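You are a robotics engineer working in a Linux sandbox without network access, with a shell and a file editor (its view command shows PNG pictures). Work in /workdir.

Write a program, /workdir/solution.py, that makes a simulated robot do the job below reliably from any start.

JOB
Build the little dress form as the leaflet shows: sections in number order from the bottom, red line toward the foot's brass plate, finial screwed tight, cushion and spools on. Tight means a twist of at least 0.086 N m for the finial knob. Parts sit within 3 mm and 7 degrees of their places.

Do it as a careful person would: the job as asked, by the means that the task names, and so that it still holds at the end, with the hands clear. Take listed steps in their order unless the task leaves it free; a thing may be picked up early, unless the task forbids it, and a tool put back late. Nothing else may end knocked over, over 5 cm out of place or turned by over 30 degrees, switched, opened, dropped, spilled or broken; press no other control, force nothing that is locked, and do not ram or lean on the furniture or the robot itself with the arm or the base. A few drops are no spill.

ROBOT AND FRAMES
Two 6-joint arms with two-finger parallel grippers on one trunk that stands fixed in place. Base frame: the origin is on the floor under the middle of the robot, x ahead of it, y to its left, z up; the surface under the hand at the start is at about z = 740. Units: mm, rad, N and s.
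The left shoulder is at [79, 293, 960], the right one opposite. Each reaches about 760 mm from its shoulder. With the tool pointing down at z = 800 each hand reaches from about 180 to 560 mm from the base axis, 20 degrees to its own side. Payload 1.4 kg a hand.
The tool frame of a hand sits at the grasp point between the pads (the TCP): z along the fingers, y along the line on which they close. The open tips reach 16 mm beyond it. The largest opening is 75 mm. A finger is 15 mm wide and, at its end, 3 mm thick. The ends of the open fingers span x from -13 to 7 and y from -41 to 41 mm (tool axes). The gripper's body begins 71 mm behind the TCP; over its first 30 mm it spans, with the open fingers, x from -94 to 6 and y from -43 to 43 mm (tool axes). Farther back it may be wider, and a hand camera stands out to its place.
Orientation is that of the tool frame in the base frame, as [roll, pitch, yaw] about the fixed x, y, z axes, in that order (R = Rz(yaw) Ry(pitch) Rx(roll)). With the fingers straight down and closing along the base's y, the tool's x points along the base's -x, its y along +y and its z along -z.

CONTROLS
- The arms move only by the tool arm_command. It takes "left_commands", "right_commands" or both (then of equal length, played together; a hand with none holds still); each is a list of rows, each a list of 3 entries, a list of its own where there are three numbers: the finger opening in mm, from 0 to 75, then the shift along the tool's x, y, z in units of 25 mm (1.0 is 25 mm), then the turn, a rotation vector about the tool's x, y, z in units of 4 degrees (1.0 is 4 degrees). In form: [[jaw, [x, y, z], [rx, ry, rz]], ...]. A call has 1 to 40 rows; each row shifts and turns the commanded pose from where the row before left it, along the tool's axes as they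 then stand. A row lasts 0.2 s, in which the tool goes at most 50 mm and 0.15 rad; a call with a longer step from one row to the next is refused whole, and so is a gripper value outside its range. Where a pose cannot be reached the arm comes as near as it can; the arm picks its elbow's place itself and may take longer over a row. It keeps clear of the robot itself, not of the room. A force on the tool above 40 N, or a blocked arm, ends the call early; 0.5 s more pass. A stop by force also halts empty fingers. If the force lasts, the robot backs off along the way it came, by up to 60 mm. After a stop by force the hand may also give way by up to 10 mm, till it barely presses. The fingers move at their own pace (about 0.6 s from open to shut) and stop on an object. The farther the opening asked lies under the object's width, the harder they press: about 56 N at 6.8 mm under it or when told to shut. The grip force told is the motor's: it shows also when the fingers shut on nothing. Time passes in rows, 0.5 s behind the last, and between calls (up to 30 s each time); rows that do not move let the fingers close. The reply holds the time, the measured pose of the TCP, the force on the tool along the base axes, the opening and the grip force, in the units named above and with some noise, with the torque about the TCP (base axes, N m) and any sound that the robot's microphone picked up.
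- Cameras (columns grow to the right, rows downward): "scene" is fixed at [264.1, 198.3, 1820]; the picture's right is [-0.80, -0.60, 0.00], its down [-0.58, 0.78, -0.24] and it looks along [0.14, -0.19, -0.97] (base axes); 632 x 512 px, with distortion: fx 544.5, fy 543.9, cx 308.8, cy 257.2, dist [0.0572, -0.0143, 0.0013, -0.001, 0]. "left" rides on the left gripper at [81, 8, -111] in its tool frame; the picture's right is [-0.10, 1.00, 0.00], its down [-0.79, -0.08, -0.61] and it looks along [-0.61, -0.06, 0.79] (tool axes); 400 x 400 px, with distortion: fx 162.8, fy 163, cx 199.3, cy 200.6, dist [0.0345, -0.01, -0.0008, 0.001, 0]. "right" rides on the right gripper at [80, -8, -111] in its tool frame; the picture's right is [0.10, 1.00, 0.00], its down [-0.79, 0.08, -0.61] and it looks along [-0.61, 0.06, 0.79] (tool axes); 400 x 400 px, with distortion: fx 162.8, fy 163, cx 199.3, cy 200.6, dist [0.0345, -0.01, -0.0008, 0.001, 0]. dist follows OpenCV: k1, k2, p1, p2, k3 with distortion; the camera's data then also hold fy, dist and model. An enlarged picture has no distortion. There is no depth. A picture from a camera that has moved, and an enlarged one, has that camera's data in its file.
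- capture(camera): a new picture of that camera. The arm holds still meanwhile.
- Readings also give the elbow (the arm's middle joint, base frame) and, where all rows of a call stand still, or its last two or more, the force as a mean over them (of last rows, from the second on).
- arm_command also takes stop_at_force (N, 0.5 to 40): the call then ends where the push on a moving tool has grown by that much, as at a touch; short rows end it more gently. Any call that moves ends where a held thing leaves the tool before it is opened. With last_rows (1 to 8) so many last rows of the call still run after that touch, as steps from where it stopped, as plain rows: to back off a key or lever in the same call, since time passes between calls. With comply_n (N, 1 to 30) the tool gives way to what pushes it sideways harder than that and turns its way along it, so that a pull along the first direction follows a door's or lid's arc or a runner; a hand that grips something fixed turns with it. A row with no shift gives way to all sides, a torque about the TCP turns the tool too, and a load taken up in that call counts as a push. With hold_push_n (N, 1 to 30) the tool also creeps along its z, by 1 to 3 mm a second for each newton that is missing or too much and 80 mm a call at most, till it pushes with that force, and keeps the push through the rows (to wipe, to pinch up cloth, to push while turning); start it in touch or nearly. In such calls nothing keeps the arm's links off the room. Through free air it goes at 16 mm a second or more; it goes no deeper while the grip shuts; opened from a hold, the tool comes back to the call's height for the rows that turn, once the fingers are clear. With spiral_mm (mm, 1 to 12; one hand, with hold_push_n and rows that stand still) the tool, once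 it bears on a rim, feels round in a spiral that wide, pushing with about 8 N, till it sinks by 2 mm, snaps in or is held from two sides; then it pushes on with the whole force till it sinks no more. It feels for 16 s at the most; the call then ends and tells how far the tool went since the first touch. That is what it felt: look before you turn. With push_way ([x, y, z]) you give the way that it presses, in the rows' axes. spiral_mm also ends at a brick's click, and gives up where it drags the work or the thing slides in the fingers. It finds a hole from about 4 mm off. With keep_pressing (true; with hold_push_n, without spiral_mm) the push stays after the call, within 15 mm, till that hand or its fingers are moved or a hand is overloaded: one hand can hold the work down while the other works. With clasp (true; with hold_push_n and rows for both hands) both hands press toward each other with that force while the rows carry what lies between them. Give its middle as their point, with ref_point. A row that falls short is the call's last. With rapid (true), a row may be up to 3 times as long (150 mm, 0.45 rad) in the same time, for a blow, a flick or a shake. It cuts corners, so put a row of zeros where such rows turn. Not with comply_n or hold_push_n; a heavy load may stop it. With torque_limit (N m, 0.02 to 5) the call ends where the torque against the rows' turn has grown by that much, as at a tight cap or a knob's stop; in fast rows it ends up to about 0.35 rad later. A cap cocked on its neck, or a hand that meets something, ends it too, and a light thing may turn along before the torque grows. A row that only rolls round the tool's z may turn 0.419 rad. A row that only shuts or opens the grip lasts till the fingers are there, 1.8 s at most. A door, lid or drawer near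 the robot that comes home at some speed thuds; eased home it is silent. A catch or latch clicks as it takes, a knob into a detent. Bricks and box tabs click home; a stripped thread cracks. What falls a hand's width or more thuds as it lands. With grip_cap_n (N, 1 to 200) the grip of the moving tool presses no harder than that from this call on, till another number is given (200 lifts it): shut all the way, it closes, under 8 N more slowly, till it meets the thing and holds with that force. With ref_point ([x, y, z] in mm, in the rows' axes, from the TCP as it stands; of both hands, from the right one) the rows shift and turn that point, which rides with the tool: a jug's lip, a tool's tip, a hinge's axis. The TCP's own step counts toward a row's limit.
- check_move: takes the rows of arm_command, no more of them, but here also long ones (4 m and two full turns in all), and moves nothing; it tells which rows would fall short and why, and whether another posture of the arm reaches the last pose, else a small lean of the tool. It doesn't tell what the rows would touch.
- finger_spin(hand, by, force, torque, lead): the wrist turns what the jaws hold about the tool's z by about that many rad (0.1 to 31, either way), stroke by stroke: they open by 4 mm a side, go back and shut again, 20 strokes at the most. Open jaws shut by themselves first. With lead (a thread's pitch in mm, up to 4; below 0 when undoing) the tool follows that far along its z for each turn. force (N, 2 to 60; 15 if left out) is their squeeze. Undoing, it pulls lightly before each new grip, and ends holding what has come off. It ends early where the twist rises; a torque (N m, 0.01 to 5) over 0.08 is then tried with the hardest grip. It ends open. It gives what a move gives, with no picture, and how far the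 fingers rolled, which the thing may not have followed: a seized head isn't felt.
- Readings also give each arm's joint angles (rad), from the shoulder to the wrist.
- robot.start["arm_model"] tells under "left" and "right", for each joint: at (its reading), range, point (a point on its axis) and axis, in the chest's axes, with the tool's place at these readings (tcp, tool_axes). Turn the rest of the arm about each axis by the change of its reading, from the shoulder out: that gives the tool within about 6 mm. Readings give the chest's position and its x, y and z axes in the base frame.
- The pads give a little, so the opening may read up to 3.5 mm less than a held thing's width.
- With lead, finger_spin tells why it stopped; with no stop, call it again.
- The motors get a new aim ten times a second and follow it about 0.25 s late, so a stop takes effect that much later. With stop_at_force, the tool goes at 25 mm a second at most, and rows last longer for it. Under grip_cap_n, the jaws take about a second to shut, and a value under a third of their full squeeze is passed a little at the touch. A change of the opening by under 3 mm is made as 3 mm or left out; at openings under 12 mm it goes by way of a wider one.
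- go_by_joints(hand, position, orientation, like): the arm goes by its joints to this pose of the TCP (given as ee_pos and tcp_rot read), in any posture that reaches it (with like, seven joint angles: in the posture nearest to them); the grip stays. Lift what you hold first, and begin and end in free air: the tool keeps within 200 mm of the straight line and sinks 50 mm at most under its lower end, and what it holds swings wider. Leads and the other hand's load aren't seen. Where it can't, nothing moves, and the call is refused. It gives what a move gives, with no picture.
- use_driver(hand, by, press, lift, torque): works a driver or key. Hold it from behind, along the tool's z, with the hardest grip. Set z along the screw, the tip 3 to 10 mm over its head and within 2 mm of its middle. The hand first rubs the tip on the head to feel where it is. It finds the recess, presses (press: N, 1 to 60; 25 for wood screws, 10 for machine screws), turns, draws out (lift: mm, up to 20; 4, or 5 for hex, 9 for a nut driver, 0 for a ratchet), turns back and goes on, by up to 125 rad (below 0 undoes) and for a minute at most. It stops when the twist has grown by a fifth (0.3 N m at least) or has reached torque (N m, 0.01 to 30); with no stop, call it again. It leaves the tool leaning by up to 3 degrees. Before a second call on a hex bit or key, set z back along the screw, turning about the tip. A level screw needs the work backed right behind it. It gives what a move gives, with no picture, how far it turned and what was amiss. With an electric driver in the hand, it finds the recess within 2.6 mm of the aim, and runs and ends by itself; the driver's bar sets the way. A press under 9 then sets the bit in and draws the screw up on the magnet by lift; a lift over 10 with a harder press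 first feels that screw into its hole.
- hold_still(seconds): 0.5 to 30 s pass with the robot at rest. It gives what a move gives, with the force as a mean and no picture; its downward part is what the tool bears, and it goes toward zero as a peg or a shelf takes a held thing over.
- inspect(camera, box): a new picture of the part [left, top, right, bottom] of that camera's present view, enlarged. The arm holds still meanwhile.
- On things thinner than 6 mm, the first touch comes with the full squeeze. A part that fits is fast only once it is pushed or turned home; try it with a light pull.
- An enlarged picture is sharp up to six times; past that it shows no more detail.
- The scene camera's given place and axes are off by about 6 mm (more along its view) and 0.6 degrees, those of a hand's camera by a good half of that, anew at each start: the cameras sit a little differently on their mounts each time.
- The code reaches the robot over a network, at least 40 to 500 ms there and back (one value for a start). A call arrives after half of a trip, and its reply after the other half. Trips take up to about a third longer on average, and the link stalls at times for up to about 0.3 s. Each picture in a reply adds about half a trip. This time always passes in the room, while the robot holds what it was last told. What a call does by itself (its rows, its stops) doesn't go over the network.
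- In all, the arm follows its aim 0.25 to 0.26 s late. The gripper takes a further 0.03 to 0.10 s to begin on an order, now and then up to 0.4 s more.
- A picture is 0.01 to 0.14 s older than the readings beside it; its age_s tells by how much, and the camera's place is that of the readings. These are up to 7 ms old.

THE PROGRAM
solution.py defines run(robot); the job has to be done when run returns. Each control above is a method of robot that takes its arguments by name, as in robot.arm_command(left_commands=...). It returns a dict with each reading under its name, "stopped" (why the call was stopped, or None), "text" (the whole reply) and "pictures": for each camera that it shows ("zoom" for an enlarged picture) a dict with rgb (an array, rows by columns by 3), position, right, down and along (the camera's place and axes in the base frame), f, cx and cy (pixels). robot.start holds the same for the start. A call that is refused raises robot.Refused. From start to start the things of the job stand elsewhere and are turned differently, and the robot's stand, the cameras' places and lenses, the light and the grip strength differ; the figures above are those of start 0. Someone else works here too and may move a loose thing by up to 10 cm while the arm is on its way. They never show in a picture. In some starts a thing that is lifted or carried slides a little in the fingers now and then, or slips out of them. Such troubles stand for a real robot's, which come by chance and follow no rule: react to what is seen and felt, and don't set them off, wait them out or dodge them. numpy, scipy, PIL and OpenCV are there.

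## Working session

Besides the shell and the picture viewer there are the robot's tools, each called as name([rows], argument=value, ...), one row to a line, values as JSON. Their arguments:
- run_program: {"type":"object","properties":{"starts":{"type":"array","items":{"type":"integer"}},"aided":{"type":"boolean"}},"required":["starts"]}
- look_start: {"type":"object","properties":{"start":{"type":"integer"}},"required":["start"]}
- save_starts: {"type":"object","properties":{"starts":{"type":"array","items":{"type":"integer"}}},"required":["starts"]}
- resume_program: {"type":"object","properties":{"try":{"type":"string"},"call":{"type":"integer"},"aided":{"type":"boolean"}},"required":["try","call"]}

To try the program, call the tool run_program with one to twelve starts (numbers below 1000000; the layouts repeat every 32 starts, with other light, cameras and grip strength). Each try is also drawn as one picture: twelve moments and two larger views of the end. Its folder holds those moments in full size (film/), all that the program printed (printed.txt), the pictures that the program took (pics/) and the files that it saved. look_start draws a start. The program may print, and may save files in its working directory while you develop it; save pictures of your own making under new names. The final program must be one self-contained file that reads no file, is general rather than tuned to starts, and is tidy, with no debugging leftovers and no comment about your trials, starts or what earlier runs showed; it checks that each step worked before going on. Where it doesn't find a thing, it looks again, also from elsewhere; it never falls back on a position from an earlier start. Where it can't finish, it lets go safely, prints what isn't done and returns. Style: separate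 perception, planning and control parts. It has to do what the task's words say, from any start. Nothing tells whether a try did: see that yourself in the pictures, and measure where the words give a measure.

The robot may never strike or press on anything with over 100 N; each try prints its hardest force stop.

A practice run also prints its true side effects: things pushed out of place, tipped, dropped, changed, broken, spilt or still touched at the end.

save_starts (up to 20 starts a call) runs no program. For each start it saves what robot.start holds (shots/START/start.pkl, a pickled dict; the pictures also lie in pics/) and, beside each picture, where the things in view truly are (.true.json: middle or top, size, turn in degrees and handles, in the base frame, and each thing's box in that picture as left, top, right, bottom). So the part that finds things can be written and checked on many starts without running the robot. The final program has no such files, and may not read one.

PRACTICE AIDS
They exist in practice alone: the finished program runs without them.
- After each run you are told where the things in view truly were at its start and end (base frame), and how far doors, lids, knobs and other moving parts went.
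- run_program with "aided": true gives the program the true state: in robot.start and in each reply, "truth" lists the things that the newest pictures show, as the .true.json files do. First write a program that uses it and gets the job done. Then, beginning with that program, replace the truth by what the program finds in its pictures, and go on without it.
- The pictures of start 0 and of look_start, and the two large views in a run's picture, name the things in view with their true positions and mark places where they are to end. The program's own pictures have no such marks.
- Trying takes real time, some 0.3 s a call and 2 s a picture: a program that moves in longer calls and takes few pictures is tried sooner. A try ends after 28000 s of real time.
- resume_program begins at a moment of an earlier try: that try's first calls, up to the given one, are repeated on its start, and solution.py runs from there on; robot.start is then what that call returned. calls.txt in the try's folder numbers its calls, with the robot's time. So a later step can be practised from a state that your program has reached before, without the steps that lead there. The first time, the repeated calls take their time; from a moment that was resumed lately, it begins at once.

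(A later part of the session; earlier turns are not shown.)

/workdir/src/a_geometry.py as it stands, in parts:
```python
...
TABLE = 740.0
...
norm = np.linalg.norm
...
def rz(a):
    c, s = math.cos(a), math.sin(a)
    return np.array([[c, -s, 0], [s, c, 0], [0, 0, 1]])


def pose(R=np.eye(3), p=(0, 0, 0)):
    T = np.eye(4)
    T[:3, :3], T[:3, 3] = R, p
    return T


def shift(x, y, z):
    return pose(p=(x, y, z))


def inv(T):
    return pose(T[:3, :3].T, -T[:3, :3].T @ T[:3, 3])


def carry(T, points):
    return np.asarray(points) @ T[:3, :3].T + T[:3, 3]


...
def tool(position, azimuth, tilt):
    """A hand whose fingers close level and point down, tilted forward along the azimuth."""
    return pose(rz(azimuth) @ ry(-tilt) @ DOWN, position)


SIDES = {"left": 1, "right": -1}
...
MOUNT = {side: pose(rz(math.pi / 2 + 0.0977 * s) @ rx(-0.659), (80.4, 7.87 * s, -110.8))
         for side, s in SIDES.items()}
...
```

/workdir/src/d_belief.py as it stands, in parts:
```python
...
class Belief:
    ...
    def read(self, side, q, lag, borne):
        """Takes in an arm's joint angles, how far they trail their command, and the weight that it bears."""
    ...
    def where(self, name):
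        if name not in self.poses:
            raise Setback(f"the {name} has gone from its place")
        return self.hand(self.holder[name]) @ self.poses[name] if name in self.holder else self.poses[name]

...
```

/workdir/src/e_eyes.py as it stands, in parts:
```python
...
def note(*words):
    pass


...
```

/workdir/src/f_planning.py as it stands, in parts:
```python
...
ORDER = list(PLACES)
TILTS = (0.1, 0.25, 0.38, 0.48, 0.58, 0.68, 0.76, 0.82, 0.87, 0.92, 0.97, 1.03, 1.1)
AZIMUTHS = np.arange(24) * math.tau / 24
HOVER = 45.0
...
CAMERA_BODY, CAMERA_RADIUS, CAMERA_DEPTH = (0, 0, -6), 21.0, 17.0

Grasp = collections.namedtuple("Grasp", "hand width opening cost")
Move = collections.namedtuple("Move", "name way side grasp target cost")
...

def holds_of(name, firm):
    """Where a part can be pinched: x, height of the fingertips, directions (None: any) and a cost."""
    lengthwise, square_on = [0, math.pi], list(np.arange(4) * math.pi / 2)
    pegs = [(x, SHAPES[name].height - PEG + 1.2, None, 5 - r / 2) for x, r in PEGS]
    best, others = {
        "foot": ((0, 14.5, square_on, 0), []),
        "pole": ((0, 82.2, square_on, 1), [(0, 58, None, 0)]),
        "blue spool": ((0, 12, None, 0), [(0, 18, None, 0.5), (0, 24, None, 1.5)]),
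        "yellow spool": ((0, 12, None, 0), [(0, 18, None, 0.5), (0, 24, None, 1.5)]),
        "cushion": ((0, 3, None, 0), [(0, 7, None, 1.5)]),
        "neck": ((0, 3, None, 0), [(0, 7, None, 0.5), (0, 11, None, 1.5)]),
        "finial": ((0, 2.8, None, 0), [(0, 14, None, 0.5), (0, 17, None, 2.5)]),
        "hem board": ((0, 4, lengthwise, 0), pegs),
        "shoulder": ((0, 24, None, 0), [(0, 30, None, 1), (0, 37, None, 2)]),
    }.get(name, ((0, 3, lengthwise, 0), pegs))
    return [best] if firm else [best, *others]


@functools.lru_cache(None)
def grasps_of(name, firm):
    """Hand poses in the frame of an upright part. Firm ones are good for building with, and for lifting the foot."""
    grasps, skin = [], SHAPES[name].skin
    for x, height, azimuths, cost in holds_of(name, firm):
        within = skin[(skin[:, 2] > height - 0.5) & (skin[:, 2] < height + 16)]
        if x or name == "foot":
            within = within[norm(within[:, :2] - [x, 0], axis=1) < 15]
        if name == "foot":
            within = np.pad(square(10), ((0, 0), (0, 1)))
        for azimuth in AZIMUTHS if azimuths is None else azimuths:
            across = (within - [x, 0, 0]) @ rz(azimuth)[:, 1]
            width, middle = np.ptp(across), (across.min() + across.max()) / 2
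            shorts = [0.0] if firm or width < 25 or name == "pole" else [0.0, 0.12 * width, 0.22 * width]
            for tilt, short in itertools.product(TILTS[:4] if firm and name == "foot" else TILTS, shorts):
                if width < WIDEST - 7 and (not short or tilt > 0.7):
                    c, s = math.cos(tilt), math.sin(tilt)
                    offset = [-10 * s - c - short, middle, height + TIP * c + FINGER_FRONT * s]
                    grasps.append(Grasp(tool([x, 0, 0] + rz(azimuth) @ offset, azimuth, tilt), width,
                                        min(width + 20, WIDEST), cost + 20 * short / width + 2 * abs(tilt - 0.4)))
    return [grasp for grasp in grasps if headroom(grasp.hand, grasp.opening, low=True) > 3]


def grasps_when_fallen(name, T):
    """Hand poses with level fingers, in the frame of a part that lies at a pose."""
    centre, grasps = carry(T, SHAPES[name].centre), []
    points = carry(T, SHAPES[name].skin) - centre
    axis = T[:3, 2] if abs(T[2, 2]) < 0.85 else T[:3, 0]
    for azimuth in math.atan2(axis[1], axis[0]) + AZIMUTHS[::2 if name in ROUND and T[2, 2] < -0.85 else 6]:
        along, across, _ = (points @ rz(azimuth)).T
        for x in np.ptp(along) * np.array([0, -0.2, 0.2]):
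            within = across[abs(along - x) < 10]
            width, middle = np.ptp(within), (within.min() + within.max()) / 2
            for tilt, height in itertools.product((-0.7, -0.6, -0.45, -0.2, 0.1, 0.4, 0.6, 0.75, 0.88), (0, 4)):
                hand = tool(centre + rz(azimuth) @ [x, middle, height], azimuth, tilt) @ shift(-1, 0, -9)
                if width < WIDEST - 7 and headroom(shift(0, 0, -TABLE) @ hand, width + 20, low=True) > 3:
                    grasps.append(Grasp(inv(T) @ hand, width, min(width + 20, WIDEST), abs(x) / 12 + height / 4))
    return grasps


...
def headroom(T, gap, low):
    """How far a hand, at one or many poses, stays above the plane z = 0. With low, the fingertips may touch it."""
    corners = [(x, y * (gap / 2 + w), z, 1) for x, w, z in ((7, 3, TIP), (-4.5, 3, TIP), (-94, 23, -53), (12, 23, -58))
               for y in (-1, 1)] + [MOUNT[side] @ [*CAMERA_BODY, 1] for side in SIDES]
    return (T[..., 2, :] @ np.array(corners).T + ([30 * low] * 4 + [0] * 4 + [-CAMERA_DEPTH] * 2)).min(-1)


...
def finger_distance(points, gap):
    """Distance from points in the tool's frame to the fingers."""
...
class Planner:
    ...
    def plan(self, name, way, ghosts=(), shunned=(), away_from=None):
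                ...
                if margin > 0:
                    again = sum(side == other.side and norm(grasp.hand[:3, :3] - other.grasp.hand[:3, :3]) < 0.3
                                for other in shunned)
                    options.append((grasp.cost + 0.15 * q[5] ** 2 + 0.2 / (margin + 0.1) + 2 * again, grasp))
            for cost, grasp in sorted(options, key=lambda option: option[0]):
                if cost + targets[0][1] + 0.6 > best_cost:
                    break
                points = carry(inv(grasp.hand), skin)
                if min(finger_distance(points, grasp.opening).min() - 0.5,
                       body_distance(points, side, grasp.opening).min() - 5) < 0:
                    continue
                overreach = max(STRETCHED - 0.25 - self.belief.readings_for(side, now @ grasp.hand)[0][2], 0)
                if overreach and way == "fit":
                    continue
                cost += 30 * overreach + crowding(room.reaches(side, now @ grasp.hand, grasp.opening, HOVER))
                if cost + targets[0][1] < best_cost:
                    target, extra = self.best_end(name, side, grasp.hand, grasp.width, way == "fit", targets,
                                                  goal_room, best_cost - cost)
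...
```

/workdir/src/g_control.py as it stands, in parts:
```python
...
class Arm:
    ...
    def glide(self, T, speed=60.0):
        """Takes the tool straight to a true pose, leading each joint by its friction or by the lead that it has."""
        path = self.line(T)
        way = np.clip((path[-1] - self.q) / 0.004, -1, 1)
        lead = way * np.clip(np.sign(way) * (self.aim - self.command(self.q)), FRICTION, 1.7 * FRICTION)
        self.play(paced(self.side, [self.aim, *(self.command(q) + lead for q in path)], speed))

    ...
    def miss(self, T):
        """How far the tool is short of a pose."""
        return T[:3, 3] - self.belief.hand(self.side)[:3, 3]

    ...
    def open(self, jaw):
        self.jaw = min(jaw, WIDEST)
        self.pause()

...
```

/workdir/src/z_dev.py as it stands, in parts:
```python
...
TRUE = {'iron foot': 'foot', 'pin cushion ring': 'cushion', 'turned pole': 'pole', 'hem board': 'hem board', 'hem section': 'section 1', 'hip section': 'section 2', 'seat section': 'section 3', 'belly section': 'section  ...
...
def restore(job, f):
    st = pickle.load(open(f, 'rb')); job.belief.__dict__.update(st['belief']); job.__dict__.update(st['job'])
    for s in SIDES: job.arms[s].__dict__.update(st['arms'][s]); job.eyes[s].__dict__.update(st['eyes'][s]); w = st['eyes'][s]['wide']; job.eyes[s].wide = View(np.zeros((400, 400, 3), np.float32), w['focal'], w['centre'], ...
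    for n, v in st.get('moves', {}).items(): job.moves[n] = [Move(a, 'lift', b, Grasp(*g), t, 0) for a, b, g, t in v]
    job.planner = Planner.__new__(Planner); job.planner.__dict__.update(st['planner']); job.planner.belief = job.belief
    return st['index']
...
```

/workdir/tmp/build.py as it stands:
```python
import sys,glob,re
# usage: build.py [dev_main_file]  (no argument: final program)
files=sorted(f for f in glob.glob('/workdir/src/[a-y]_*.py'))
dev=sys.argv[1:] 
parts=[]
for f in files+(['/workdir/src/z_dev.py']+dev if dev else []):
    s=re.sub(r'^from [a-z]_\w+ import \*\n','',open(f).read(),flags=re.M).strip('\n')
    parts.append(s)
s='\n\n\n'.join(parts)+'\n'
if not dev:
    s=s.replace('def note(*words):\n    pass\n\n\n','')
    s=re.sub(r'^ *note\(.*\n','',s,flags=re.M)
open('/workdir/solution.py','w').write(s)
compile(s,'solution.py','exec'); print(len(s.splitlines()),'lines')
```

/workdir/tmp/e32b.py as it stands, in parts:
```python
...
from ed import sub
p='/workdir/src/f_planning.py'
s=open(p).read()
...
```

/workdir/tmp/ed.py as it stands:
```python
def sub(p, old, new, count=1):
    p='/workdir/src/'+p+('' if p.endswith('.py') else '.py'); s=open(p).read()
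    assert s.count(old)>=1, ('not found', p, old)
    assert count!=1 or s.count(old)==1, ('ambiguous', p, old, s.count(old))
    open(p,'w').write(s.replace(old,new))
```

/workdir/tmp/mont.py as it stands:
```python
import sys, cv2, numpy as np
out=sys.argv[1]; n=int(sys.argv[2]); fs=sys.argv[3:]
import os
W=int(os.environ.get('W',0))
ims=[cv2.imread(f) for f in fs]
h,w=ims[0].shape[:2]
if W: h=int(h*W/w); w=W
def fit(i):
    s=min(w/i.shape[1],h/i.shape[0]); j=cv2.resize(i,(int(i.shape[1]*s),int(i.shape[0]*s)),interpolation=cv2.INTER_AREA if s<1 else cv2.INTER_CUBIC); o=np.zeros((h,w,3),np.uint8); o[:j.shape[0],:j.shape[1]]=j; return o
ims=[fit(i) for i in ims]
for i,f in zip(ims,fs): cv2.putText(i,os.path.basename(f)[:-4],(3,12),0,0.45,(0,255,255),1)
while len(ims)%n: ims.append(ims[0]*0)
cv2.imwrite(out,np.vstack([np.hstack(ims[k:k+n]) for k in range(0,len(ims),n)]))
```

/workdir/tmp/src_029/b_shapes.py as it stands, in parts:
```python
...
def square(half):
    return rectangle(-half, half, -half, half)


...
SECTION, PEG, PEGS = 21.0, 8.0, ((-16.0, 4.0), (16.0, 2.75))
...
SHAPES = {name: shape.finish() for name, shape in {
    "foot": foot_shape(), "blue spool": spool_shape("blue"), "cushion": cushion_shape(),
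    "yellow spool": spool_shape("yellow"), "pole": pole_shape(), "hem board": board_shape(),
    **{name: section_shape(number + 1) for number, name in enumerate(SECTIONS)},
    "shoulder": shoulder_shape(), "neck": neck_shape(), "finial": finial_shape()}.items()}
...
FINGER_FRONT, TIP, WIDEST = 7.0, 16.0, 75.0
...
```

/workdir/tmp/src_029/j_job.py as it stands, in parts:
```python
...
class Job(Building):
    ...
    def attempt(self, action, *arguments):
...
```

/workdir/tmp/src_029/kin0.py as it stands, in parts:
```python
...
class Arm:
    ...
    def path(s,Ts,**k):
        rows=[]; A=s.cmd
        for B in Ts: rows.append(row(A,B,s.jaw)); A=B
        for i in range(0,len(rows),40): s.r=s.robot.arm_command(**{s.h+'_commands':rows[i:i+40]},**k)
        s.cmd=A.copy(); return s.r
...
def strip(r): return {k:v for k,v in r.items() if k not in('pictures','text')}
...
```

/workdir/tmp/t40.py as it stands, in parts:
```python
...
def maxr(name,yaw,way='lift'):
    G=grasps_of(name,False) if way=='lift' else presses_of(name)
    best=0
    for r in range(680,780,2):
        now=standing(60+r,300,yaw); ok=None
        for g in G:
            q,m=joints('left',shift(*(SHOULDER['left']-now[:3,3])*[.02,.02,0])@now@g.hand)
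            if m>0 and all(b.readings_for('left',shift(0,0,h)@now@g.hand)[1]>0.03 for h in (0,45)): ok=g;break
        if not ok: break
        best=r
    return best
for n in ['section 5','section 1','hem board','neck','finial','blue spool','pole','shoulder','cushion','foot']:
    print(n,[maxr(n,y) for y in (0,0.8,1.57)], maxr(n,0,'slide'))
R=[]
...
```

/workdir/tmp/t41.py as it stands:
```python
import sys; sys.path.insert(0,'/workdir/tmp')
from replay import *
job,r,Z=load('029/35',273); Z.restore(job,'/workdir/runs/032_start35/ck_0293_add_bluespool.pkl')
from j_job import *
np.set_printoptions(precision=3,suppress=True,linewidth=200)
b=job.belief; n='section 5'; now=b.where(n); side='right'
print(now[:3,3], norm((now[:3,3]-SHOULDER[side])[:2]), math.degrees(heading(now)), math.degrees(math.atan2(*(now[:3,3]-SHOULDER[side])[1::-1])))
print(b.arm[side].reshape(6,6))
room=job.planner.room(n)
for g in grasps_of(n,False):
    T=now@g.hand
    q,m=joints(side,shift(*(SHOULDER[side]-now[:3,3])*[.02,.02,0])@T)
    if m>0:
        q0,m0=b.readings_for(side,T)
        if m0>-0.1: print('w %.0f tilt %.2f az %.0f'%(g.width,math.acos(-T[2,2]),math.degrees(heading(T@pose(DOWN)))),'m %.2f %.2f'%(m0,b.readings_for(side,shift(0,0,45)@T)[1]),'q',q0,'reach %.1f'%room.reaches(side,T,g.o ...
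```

```bash
cd /workdir && cat > tmp/e33.py <<'E'
import sys; sys.path.insert(0,'/workdir/tmp')
from ed import sub
p='/workdir/src/f_planning.py'
s=open(p).read()
a=s.index('def holds_of('); b=s.index('def grasps_when_fallen(')
s=s[:a]+'''def holds_of(name, firm):
    """Where a part can be pinched. The first hold is the firm one; those with a roll reach the farthest."""
    lengthwise, square_on, base = [0, math.pi], np.arange(4) * math.pi / 2, SHAPES[name].height - PEG
    pegs = [Hold(base + height, cost - r / 2, x=x, roll=roll)
            for x, r in PEGS for height, cost, roll in ((1.2, 5, 0), (3.8, 9, 0.5))]
    spool = [Hold(12, 0), Hold(18, 0.5), Hold(24, 1.5), Hold(22, 6, roll=0.45)]
    holds = {
        "foot": [Hold(14.5, 0, square_on)],
        "pole": [Hold(82.2, 1, square_on), Hold(58, 0)],
        "blue spool": spool, "yellow spool": spool,
        "cushion": [Hold(3, 0), Hold(7, 1.5)],
        "neck": [Hold(3, 0), Hold(7, 0.5), Hold(11, 1.5), Hold(10.5, 6, roll=0.38)],
        "finial": [Hold(2.8, 0), Hold(14, 0.5), Hold(18, 5, roll=0.55)],
        "hem board": [Hold(4, 0, lengthwise), *pegs],
        "shoulder": [Hold(24, 0), Hold(30, 1), Hold(37, 2)],
    }.get(name, [Hold(3, 0, lengthwise), *pegs])
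    return holds[:1] if firm else holds


@functools.lru_cache(None)
def grasps_of(name, firm):
    """Hand poses in the frame of an upright part. Firm ones are good for building with, and for lifting the foot."""
    grasps, skin = [], SHAPES[name].skin
    for height, cost, azimuths, x, roll in holds_of(name, firm):
        within = skin[(skin[:, 2] > height - 0.5) & (skin[:, 2] < height + 16)]
        if x or name == "foot":
            within = within[norm(within[:, :2] - [x, 0], axis=1) < 15]
        if name == "foot":
            within = np.pad(square(10), ((0, 0), (0, 1)))
        tilts = TILTS[:4] if firm and name == "foot" else TILTS[-7:] if roll else TILTS
        for azimuth in azimuths:
            across = (within - [x, 0, 0]) @ rz(azimuth)[:, 1]
            width, middle = np.ptp(across), (across.min() + across.max()) / 2
            shorts = [0.0] if firm or width < 25 or name == "pole" else [0.0, 0.12 * width, 0.22 * width]
            for tilt, short, turn in itertools.product(tilts, shorts, {roll, -roll}):
                if width < WIDEST - 7 and (not short or tilt > 0.7):
                    edge = [x, 0, height] + rz(azimuth) @ [6 * math.sin(tilt) - 8 * math.cos(tilt) - short, middle, 0]
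                    hand = tool(edge, azimuth, tilt) @ pose(rz(turn)) @ shift(-FINGER_FRONT, 0, -TIP)
                    grasps.append(Grasp(hand, width, min(width + (10 if roll else 20), WIDEST),
                                        cost + 20 * short / width + 2 * abs(tilt - 0.4)))
    return [grasp for grasp in grasps if headroom(grasp.hand, grasp.opening, low=True) > 3]


'''+s[b:]
open(p,'w').write(s)
f='f_planning'
sub(f,'0.97, 1.03, 1.1)\n','0.97, 1.03, 1.08, 1.13, 1.18, 1.23, 1.3)\n')
sub(f,'Grasp = collections','Hold = collections.namedtuple("Hold", "height cost azimuths x roll", defaults=(AZIMUTHS, 0.0, 0.0))\nGrasp = collections')
sub(f,'''                if min(finger_distance(points, grasp.opening).min() - 0.5,
''','''                if min(finger_distance(points, grasp.width + 4).min() - 0.2,
''')
E
cp src/f_planning.py tmp/f_before33.py; python3 tmp/e33.py; sed -i "s/, maxr(n,0,'slide'))/)/; /^R=\[\]/,\$d" tmp/t40.py; python3 tmp/t40.py; python3 tmp/t41.py | tail -n +8
cat > tmp/t42.py <<'E'
import sys; sys.path.insert(0,'/workdir/src'); sys.path.insert(0,'/workdir/tmp')
import f_planning as N, f_before33 as O, numpy as np
for n in N.SHAPES:
    a=N.grasps_of(n,True); b=O.grasps_of(n,True)
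    d=max(min(abs(g.hand-h.hand).max() for h in a) for g in b if np.arccos(-g.hand[2,2])<1.05)
    ok=lambda g,w,m: N.finger_distance(N.carry(N.inv(g.hand),N.SHAPES[n].skin),w).min()>m
    G=N.grasps_of(n,False)
    print(n,len(a),len(b),round(d,6),len(G),len(O.grasps_of(n,False)),'old rule',sum(ok(g,g.opening,.5) for g in G),'new',sum(ok(g,g.width+4,.2) for g in G), 'firm', sum(ok(g,g.opening,.5) for g in a),sum(ok(g,g.width+4,.2) for g in a))
E
python3 tmp/t42.py
```

```text
section 5 [752, 748, 736]
section 1 [752, 748, 736]
hem board [752, 746, 736]
neck [722, 722, 722]
finial [730, 730, 730]
blue spool [734, 734, 734]
pole [762, 754, 762]
shoulder [740, 740, 740]
cushion [718, 718, 718]
foot [714, 0, 714]
w 8 tilt 1.03 az -81 m 0.01 0.02 q [-0.263  1.529 -1.142 -1.341  0.322  0.729] reach -1.0 head 14.2
w 8 tilt 1.08 az -84 m 0.20 0.22 q [-0.259  1.456 -0.952 -1.51   0.333  0.716] reach 6.7 head 6.7
w 8 tilt 1.03 az -66 m 0.04 0.06 q [-0.322  1.515 -1.108 -1.388  0.048  0.558] reach 6.5 head 14.2
w 8 tilt 1.08 az -69 m 0.22 0.25 q [-0.322  1.449 -0.93  -1.55   0.048  0.557] reach 6.7 head 6.7
w 8 tilt 1.08 az 30 m 0.15 0.18 q [-0.239  1.481 -0.998 -1.513  0.121 -0.403] reach -0.0 head 6.7
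w 8 tilt 1.03 az 42 m 0.07 0.09 q [-0.298  1.498 -1.076 -1.392 -0.157 -0.566] reach 8.4 head 14.2
w 8 tilt 1.08 az 45 m 0.24 0.26 q [-0.301  1.439 -0.913 -1.547 -0.165 -0.557] reach 6.7 head 6.7
w 8 tilt 1.08 az 59 m -0.01 0.03 q [-0.361  1.551 -1.16  -1.353 -0.444 -0.73 ] reach -1.0 head 6.7
foot 16 16 0.0 44 44 old rule 44 new 44 firm 16 16
blue spool 264 264 0.0 1872 1584 old rule 1872 new 1584 firm 264 264
cushion 240 240 0.0 864 864 old rule 864 new 864 firm 240 240
yellow spool 264 264 0.0 1872 1584 old rule 1872 new 1584 firm 264 264
pole 68 52 0.0 452 364 old rule 452 new 78 firm 68 68
hem board 20 20 0.0 900 612 old rule 824 new 900 firm 20 20
section 1 20 20 0.0 900 612 old rule 840 new 900 firm 20 20
section 2 20 20 0.0 900 612 old rule 828 new 900 firm 20 20
section 3 20 20 0.0 900 612 old rule 830 new 900 firm 20 20
section 4 20 20 0.0 900 612 old rule 834 new 899 firm 20 20
section 5 20 20 0.0 900 612 old rule 797 new 900 firm 20 20
section 6 20 20 0.0 900 612 old rule 830 new 900 firm 20 20
section 7 20 20 0.0 900 612 old rule 831 new 900 firm 20 20
shoulder 288 288 0.0 936 912 old rule 936 new 936 firm 288 288
neck 240 240 0.0 1512 1368 old rule 1512 new 1506 firm 240 240
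finial 240 240 0.0 792 960 old rule 792 new 792 firm 240 240
```

```bash
cd /workdir && cat > tmp/e33b.py <<'E'
import sys; sys.path.insert(0,'/workdir/tmp')
from ed import sub
f='f_planning'
sub(f,'''                if min(finger_distance(points, grasp.width + 4).min() - 0.2,
''','''                if min(finger_distance(points, grasp.opening).min() - 0.5 + 5 * abs((now @ grasp.hand)[2, 1]),
''')
sub(f,'''def headroom(T, gap, low):
    """How far a hand, at one or many poses, stays above the plane z = 0. With low, the fingertips may touch it."""
''','''def headroom(side, T, gap, low):
    """How far a hand, at one or many poses, stays above the plane z = 0. With low, the fingertips may touch it."""
''')
sub(f,'''for y in (-1, 1)] + [MOUNT[side] @ [*CAMERA_BODY, 1] for side in SIDES]''','''for y in (-1, 1)] + [MOUNT[side] @ [*CAMERA_BODY, 1]]''')
sub(f,'[-CAMERA_DEPTH] * 2','[-CAMERA_DEPTH]')
sub(f,'def grasps_of(name, firm):','def grasps_of(name, side, firm):')
sub(f,'if headroom(grasp.hand,','if headroom(side, grasp.hand,')
sub(f,'def grasps_when_fallen(name, T):','def grasps_when_fallen(name, side, T):')
sub(f,'headroom(shift(0, 0, -TABLE) @ hand','headroom(side, shift(0, 0, -TABLE) @ hand')
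sub(f,'headroom(shift(0, 0, -TABLE) @ T','headroom(side, shift(0, 0, -TABLE) @ T')
sub(f,'headroom(shift(0, 0, -TABLE) @ np','headroom(side, shift(0, 0, -TABLE) @ np')
sub(f,'grasps_of(name, True)','grasps_of(name, side, True)')
sub(f,'grasps_of(name, False)','grasps_of(name, side, False)',2)
sub(f,'grasps_of("finial", True)','grasps_of("finial", side, True)')
sub(f,'grasps_when_fallen(name, self','grasps_when_fallen(name, side, self')
sub(f,'(3.8, 9, 0.5)','(3.9, 9, 0.55)')
E
python3 tmp/e33b.py; sed -i "s/grasps_of(name,False)/grasps_of(name,'left',False)/" tmp/t40.py;  sed -i "s/grasps_of(n,False)/grasps_of(n,side,False)/; s/headroom(shift/headroom(side,shift/" tmp/t41.py; python3 tmp/t40.py; python3 tmp/t41.py | tail -n +8; grep -n 'headroom\|grasps_of' src/[a-y]_*.py | cut -c1-140
```

```text
section 5 [758, 754, 744]
section 1 [758, 754, 744]
hem board [758, 754, 742]
neck [722, 722, 722]
finial [736, 736, 736]
blue spool [740, 740, 740]
pole [762, 754, 762]
shoulder [740, 740, 740]
cushion [718, 718, 718]
foot [714, 0, 714]
w 8 tilt 1.03 az -85 m 0.06 0.07 q [-0.266  1.507 -1.094 -1.368  0.319  0.777] reach 7.4 head 15.6
w 8 tilt 1.08 az -87 m 0.22 0.25 q [-0.263  1.446 -0.927 -1.525  0.33   0.764] reach 8.2 head 8.2
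w 8 tilt 1.03 az -70 m 0.06 0.08 q [-0.325  1.506 -1.086 -1.401  0.044  0.606] reach 7.8 head 15.6
w 8 tilt 1.08 az -72 m 0.23 0.26 q [-0.325  1.446 -0.919 -1.558  0.045  0.606] reach 8.2 head 8.2
w 8 tilt 1.08 az 33 m 0.16 0.19 q [-0.235  1.48  -0.991 -1.518  0.124 -0.451] reach -3.9 head 15.8
w 8 tilt 1.13 az 35 m 0.28 0.32 q [-0.234  1.443 -0.869 -1.652  0.127 -0.456] reach -0.7 head 8.5
w 8 tilt 1.03 az 45 m 0.10 0.12 q [-0.295  1.485 -1.046 -1.41  -0.154 -0.614] reach 10.3 head 23.0
w 8 tilt 1.08 az 48 m 0.26 0.28 q [-0.297  1.433 -0.895 -1.558 -0.162 -0.606] reach 12.8 head 15.8
w 8 tilt 1.13 az 50 m 0.35 0.39 q [-0.299  1.406 -0.795 -1.682 -0.169 -0.597] reach 8.5 head 8.5
w 8 tilt 1.08 az 63 m 0.05 0.08 q [-0.359  1.523 -1.098 -1.388 -0.442 -0.778] reach 7.1 head 15.8
w 8 tilt 1.13 az 65 m 0.20 0.24 q [-0.363  1.472 -0.949 -1.539 -0.459 -0.756] reach 8.6 head 8.6
w 5 tilt 1.13 az 50 m -0.08 0.04 q [-0.254  1.613 -1.225 -1.463 -0.128 -0.577] reach -1.0 head 8.5
src/f_planning.py:46:def grasps_of(name, side, firm):
src/f_planning.py:66:    return [grasp for grasp in grasps if headroom(side, grasp.hand, grasp.opening, low=True) > 3]
src/f_planning.py:81:                if width < WIDEST - 7 and headroom(side, shift(0, 0, -TABLE) @ hand, width + 20, low=True) > 3:
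src/f_planning.py:93:def headroom(side, T, gap, low):
src/f_planning.py:155:        least = [60.0, headroom(side, shift(0, 0, -TABLE) @ T, gap, low)]
src/f_planning.py:330:            return grasps_of(name, side, True), self.places_on_form(name)
src/f_planning.py:334:            grasps = grasps_of(name, side, False) if name == "foot" else hooks_of_cushion() if name == "cushion" else 
src/f_planning.py:336:        return grasps_of(name, side, False), [] if name == "foot" else self.places_on_table(name, side, away_from)
src/f_planning.py:342:        heights = headroom(side, shift(0, 0, -TABLE) @ np.array([target for target, _ in targets]) @ hand, width + 12,
src/f_planning.py:405:        for grasp in grasps_of("finial", side, True):
```

```bash
cd /workdir && cat > tmp/main_roll.py <<'E'
KEYS = {v: k for k, v in TRUE.items()}
def truth_of(r, name):
    key = KEYS.get(name, 'spool')
    return [(t['centre'], t['yaw'], t['tilt']) for t in r.truth.values() if key in t['name']]
def dev_main(job, r):
    f = open('/workdir/tmp/resume_35.txt').read().strip(); restore(job, f); r.n = 273
    old = holds_of
    globals()['holds_of'] = lambda name, firm: [h for h in old(name, firm) if firm or h.roll]
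    for name in ['section 5', 'finial', 'neck', 'yellow spool', 'section 4']:
        note('=====', name, truth_of(r, name))
        if not job.attempt(job.stage, name): job.attempt(job.recover)
        note('RESULT', name, truth_of(r, name))
    job.attempt(job.park)
E
python3 tmp/build.py tmp/main_roll.py
```

```text
2487 lines
```

resume_program(try="029_start35", call=273, aided=true)

```text
start 35: the program ran to its end; ended at 562 s after 93 calls; force stops 0; side effects: none; picture: runs/034_start35/film.png
truly, at the start (base frame, mm): iron foot middle [473.0, -121.0, 763.0], turned -87.0 degrees; pin cushion ring middle [590.0, -11.0, 750.0], turned -105.0 degrees; turned pole middle [739.0, 58.0, 786.0], turned -126.0 degrees; hem board middle [403.0, -332.0, 753.0], turned 91.0 degrees; hem section middle [366.0, -479.0, 754.0], turned -23.0 degrees; hip section middle [311.0, 114.0, 754.0], turned -38.0 degrees; seat section middle [334.0, -80.0, 755.0], turned 131.0 degrees; belly section middle [710.0, 131.0, 754.0], turned -136.0 degrees; waist section middle [750.0, -506.0, 754.0], turned 40.0 degrees; rib section middle [477.0, 243.0, 754.0], turned -160.0 degrees; bust section middle [321.0, -269.0, 754.0], turned 82.0 degrees; shoulder section middle [473.0, 70.0, 763.0], turned -38.0 degrees; neck piece middle [591.0, -153.0, 749.0], turned -49.0 degrees; short thread spool middle [475.0, -415.0, 756.0], turned -46.0 degrees; short thread spool middle [524.0, -502.0, 756.0], turned -40.0 degrees; finial knob middle [603.0, -307.0, 754.0], turned -12.0 degrees
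truly, at the end (base frame, mm): iron foot middle [350.0, -3.0, 763.0], turned -91.0 degrees; pin cushion ring middle [590.0, -11.0, 750.0], turned -105.0 degrees; turned pole middle [411.0, 295.0, 786.0], turned -43.0 degrees; hem board middle [403.0, -332.0, 753.0], turned 91.0 degrees; hem section middle [364.0, -483.0, 755.0], turned 70.0 degrees; hip section middle [334.0, 259.0, 754.0], turned -29.0 degrees; seat section middle [509.0, -287.0, 755.0], turned -178.0 degrees; belly section middle [567.0, 233.0, 755.0], turned -66.0 degrees; waist section middle [747.0, -507.0, 755.0], turned 43.0 degrees; rib section middle [468.0, 237.0, 755.0], turned -109.0 degrees; bust section middle [321.0, -269.0, 754.0], turned 82.0 degrees; shoulder section middle [473.0, 70.0, 763.0], turned -38.0 degrees; neck piece middle [588.0, -160.0, 749.0], turned -42.0 degrees; short thread spool middle [475.0, -415.0, 756.0], turned -46.0 degrees; short thread spool middle [527.0, -506.0, 756.0], turned 20.0 degrees; finial knob middle [567.0, -387.0, 754.0], turned 56.0 degrees
Setback: the fingers didn't close on the section 5
Setback: stopped in row 1 (right hand): the held thing left the tool; the commanded pose is now the measured one
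Setback: the fingers didn't close on the section 4
```

```bash
cd /workdir && grep -v -E 'measure .* True' runs/034_start35/log.txt | cut -c1-170 | head -90
```

```text
[c273 p0 t407] ===== section 5 [([750.0, -506.0, 754.0], 40.0, 0)] 
[c273 p0 t407] plan section 5 lift right 14.60 1.08 0.00 
[c273 p0 t407] plan section 5 slide None inf None None 
[c281 p2 t423] settle [-1.  -1.4 -1.8] 
[c284 p3 t426] at [-1.9 -2.3 -5.4] 
[c285 p3 t427] again glide [-1.2 -1.5 -2.3] 
[c286 p3 t428] again glide [-0.8 -1.7 -1.4] 
[c287 p3 t432] again ease [-1.1 -0.8 -1.3] 
[c288 p3 t433] gripped section 5 gap 0.00 width 7.73 force [0.8 0.4 0.3] moved [-2.  -2.8 -2.3] 
[c288 p3 t433] SETBACK the fingers didn't close on the section 5 
[c292 p4 t438] RESULT section 5 [([747.0, -507.0, 755.0], 43.0, 0)] 
[c292 p4 t438] ===== finial [([603.0, -307.0, 754.0], -12.0, 0)] 
[c292 p4 t438] plan finial lift right 9.71 0.97 0.00 
[c292 p4 t438] plan finial slide None inf None None 
[c296 p6 t444] measure section 5 q=0.49 n=22 px=2.38 False 1.72  chi=2
[c297 p6 t449] settle [ 0.7 -1.   2.1] 
[c299 p7 t451] at [ 0.8 -2.3  0.7] 
[c300 p7 t452] again glide [ 0.4 -1.6  0.4] 
[c301 p7 t453] gripped finial gap 15.50 width 17.73 force [-1.  -0.3 -0.1] moved [-0.1  0.  -0.4] 
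[c303 p8 t455] lifted finial gap 15.50 force [ 0.9  0.1 -1.1] moved [ 1.1 -0.3 -0.1 -1.   1.1  0. ] 
[c306 p9 t461] measure cushion q=0.46 n=17 px=2.24 False 0.87  chi=5
[c308 p10 t466] settle [1.  2.8 0.4] 
[c309 p10 t467] down [0.3 1.5 0.2] [-1.   0.1  1.3] 
[c312 p11 t470] RESULT finial [([567.0, -387.0, 754.0], 56.0, 0)] 
[c312 p11 t470] ===== neck [([591.0, -153.0, 749.0], -49.0, 0)] 
[c312 p11 t470] plan neck lift right 11.33 0.97 0.00 
[c312 p11 t470] plan neck slide None inf None None 
[c317 p13 t480] settle [ 0.3 -3.5 -1.5] 
[c318 p13 t484] settle [-0.8  2.   1.4] 
[c320 p14 t485] at [ 0.9 -0.2 -0.5] 
[c321 p14 t488] STOPPED arm_command stopped in row 1 (right hand): the held thing left the tool; the commanded pose is now the measured one 
[c321 p14 t488] SETBACK stopped in row 1 (right hand): the held thing left the tool; the commanded pose is now the measured one 
[c324 p15 t491] measure cushion q=0.48 n=37 px=1.14 False 1.32  chi=1
[c324 p15 t491] measure neck q=0.05 n=3 px=0.86 False 1.16  chi=1
[c325 p16 t491] RESULT neck [([588.0, -160.0, 749.0], -42.0, 0)] 
[c325 p16 t491] ===== yellow spool [([475.0, -415.0, 756.0], -46.0, 0), ([524.0, -502.0, 756.0], -40.0, 0)] 
[c325 p16 t491] plan yellow spool lift right 10.37 0.97 0.00 
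[c325 p16 t491] plan yellow spool slide None inf None None 
[c330 p18 t501] settle [ 0.1 -1.  -0.5] 
[c332 p19 t503] at [-0.3 -1.3 -1.8] 
[c333 p19 t504] again glide [-1.8  0.2 -1.9] 
[c334 p19 t505] again glide [0.7 1.2 0.3] 
[c335 p19 t507] gripped yellow spool gap 29.60 width 29.10 force [-0.6  0.5  2.4] moved [-0.7  2.6 -2.5] 
[c337 p20 t508] measure yellow spool q=0.77 n=203 px=0.19 False 2.80  chi=41
[c337 p20 t508] lifted yellow spool gap 28.10 force [ 0.5  0.2 -1.7] moved [-3.8 -3.5 -2.9 -5.8 12.   0. ] 
[c340 p21 t514] measure cushion q=0.50 n=14 px=2.91 False 0.94  chi=3
[c340 p21 t514] measure neck q=0.67 n=10 px=2.40 False 1.19  chi=2
[c342 p22 t519] settle [1.1 0.5 1.6] 
[c343 p22 t521] down [-0.6  0.7 -0.4] [-1.   1.2  0.6] 
[c346 p23 t524] RESULT yellow spool [([475.0, -415.0, 756.0], -46.0, 0), ([527.0, -506.0, 756.0], 20.0, 0)] 
[c346 p23 t524] ===== section 4 [([572.0, 233.0, 755.0], -68.0, 0)] 
[c346 p23 t524] plan section 4 lift left 12.19 0.97 0.00 
[c346 p23 t524] plan section 4 slide None inf None None 
[c353 p25 t540] settle [0.8 3.1 0.4] 
[c354 p25 t544] settle [0.6 0.3 0.8] 
[c356 p26 t545] at [-1.2  0.1 -3.6] 
[c357 p26 t546] again glide [-0.5  1.6 -1.8] 
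[c358 p26 t547] again glide [-2.2  0.3 -1.2] 
[c359 p26 t551] again ease [-1.4 -2.5 -2.5] 
[c360 p26 t552] again glide [-1.2 -1.6 -2.4] 
[c361 p26 t553] gripped section 4 gap 0.00 width 8.00 force [ 1.5  0.  -0.8] moved [-1.4 -1.5 -1.7] 
[c361 p26 t553] SETBACK the fingers didn't close on the section 4 
[c364 p27 t556] RESULT section 4 [([567.0, 233.0, 755.0], -66.0, 0)] 
[c366 p27 t562] cpu 5.14 
```

```bash
cd /workdir && ls runs/034_start35/pics | head -40; cd runs/034_start35/pics; W=640 python3 /workdir/tmp/mont.py /workdir/tmp/o.png 2 $(ls *.png | grep -v '^000' | sed -n '3p;26p;14p;20p')
```

```text
314_zoom.json
314_zoom.png
320_zoom.json
320_zoom.png
321_right.json
321_right.png
325_zoom.json
325_zoom.png
334_right.json
334_right.png
337_zoom.json
337_zoom.png
338_right.json
338_right.png
341_zoom.json
341_zoom.png
345_zoom.json
345_zoom.png
349_right.json
349_right.png
350_zoom.json
350_zoom.png
355_zoom.json
355_zoom.png
358_zoom.json
358_zoom.png
359_right.json
359_right.png
364_zoom.json
364_zoom.png
368_right.json
368_right.png
369_zoom.json
369_zoom.png
372_zoom.json
372_zoom.png
373_right.json
373_right.png
376_zoom.json
376_zoom.png
```

View /workdir/tmp/o.png

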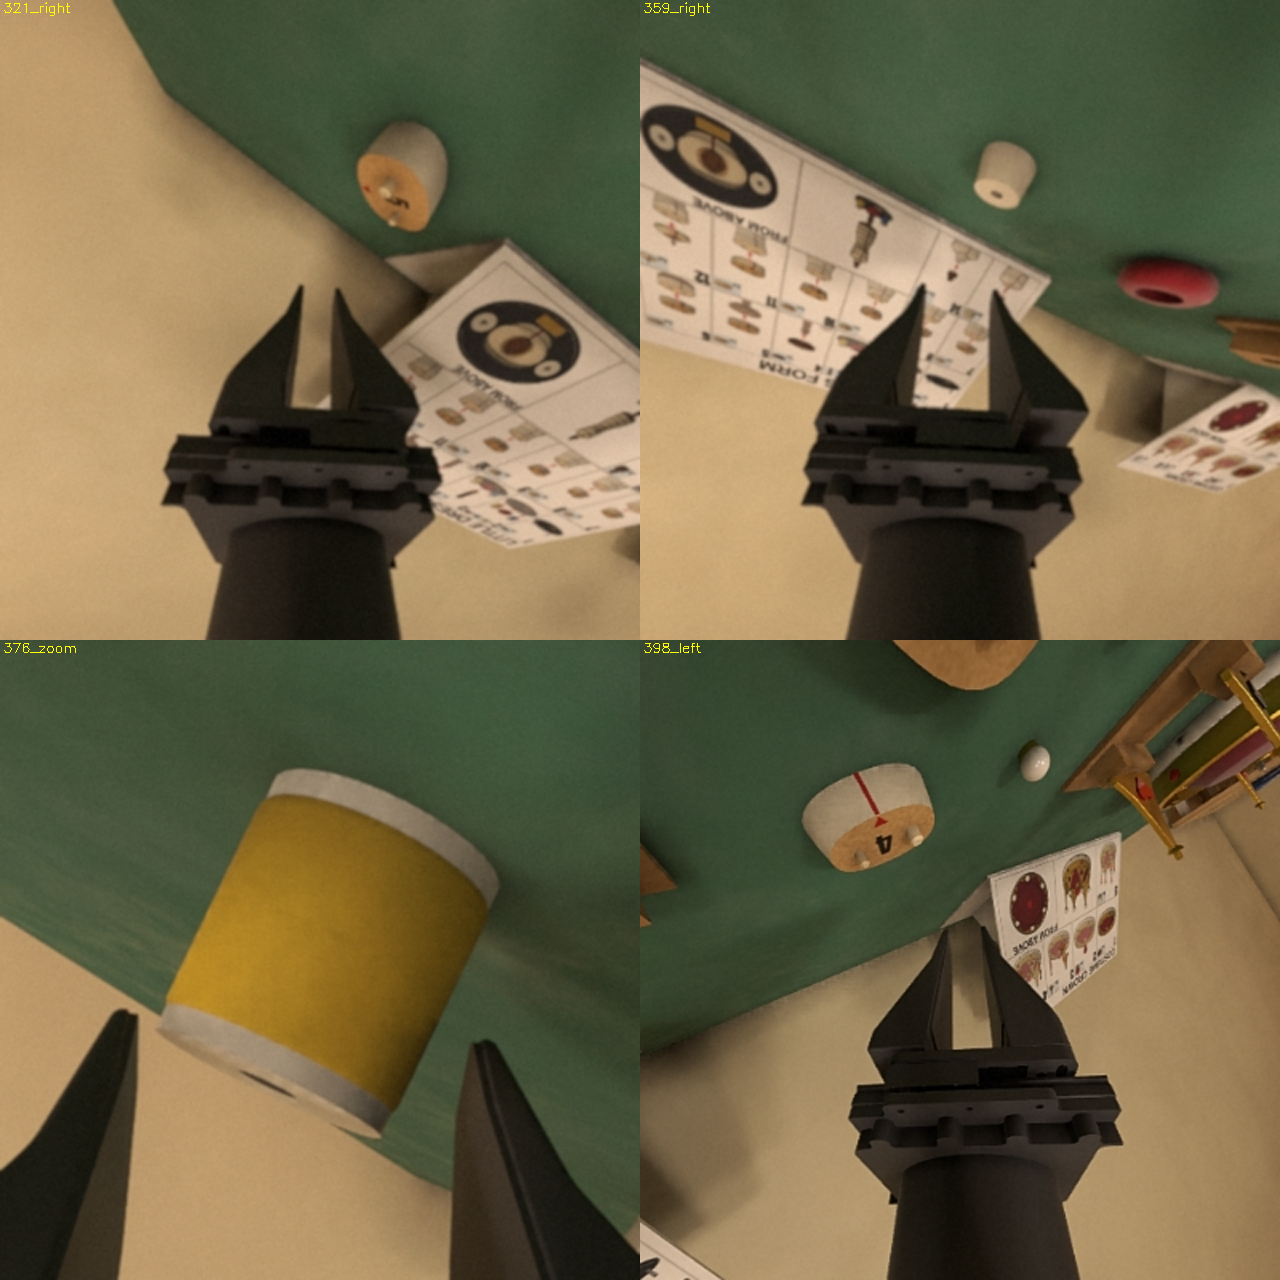

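```bash
cd /workdir/runs/034_start35/pics; ls *.png | tail -6; W=640 python3 /workdir/tmp/mont.py /workdir/tmp/o.png 2 325_zoom.png $(ls *zoom.png | tail -1)
```

```text
386_zoom.png
391_zoom.png
397_zoom.png
398_left.png
402_zoom.png
410_left.png
```

View /workdir/tmp/o.png

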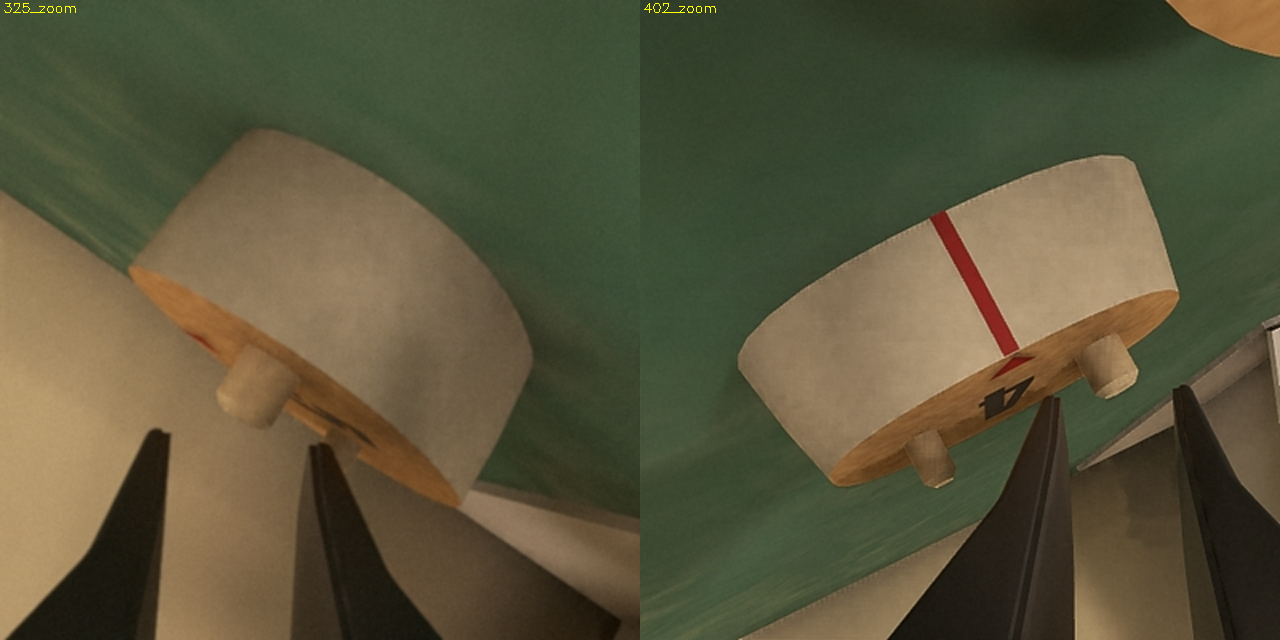

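```bash
cd /workdir && cat > tmp/e34.py <<'E'
import sys; sys.path.insert(0,'/workdir/tmp')
from ed import sub
sub('f_planning',', Hold(10.5, 6, roll=0.38)]',']')
sub('f_planning','Hold(18, 5, roll=0.55)','Hold(19.5, 5, roll=0.55)')
sub('f_planning','(3.9, 9, 0.55)','(3.9, 9, 0.5)')
sub('h_handling','''        held = inv(T) @ shift(*arm.miss(T)) @ belief.where(name)
''','''        if abs(T[2, 1]) > 0.1:
            arm.glide(shift(0, 0, -4.5) @ T, 25)
            note("sunk", arm.miss(T), arm.force)
        held = inv(T) @ shift(*arm.miss(T)) @ belief.where(name)
''')
sub('h_handling','''"""Brings the fingers round a part, by sight, and closes them."""''','''"""Brings the fingers round a part, by sight, and closes them. A rolled hand first rests a finger on it."""''')
E
python3 tmp/e34.py; sed -i "s/\['section 5', 'finial', 'neck', 'yellow spool', 'section 4'\]/['section 5', 'finial', 'yellow spool', 'section 3', 'section 4', 'section 6', 'hem board']/" tmp/main_roll.py; python3 tmp/build.py tmp/main_roll.py
```

```text
2490 lines
```

resume_program(try="029_start35", call=273, aided=true)

```text
start 35: the program ran to its end; ended at 623 s after 132 calls; force stops 0; side effects: none; picture: runs/035_start35/film.png
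truly, at the start (base frame, mm): iron foot middle [473.0, -121.0, 763.0], turned -87.0 degrees; pin cushion ring middle [590.0, -11.0, 750.0], turned -105.0 degrees; turned pole middle [739.0, 58.0, 786.0], turned -126.0 degrees; hem board middle [403.0, -332.0, 753.0], turned 91.0 degrees; hem section middle [366.0, -479.0, 754.0], turned -23.0 degrees; hip section middle [311.0, 114.0, 754.0], turned -38.0 degrees; seat section middle [334.0, -80.0, 755.0], turned 131.0 degrees; belly section middle [710.0, 131.0, 754.0], turned -136.0 degrees; waist section middle [750.0, -506.0, 754.0], turned 40.0 degrees; rib section middle [477.0, 243.0, 754.0], turned -160.0 degrees; bust section middle [321.0, -269.0, 754.0], turned 82.0 degrees; shoulder section middle [473.0, 70.0, 763.0], turned -38.0 degrees; neck piece middle [591.0, -153.0, 749.0], turned -49.0 degrees; short thread spool middle [475.0, -415.0, 756.0], turned -46.0 degrees; short thread spool middle [524.0, -502.0, 756.0], turned -40.0 degrees; finial knob middle [603.0, -307.0, 754.0], turned -12.0 degrees
truly, at the end (base frame, mm): iron foot middle [350.0, -3.0, 763.0], turned -91.0 degrees; pin cushion ring middle [590.0, -11.0, 750.0], turned -105.0 degrees; turned pole middle [411.0, 295.0, 786.0], turned -43.0 degrees; hem board middle [402.0, -332.0, 753.0], turned 90.0 degrees; hem section middle [364.0, -483.0, 755.0], turned 70.0 degrees; hip section middle [334.0, 259.0, 754.0], turned -29.0 degrees; seat section middle [504.0, -286.0, 755.0], turned -175.0 degrees; belly section middle [572.0, 232.0, 755.0], turned -67.0 degrees; waist section middle [749.0, -507.0, 755.0], turned 43.0 degrees; rib section middle [467.0, 237.0, 755.0], turned -108.0 degrees; bust section middle [321.0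, -269.0, 754.0], turned 82.0 degrees; shoulder section middle [473.0, 70.0, 763.0], turned -38.0 degrees; neck piece middle [591.0, -153.0, 749.0], turned -49.0 degrees; short thread spool middle [475.0, -415.0, 756.0], turned -46.0 degrees; short thread spool middle [461.0, -506.0, 756.0], turned -59.0 degrees; finial knob middle [567.0, -387.0, 754.0], turned 57.0 degrees
Setback: the fingers didn't close on the section 5
Setback: there is no room to put the yellow spool down
Setback: the fingers didn't close on the section 3
Setback: the fingers didn't close on the section 4
Setback: the fingers didn't close on the section 6
Setback: the fingers didn't close on the hem board
```

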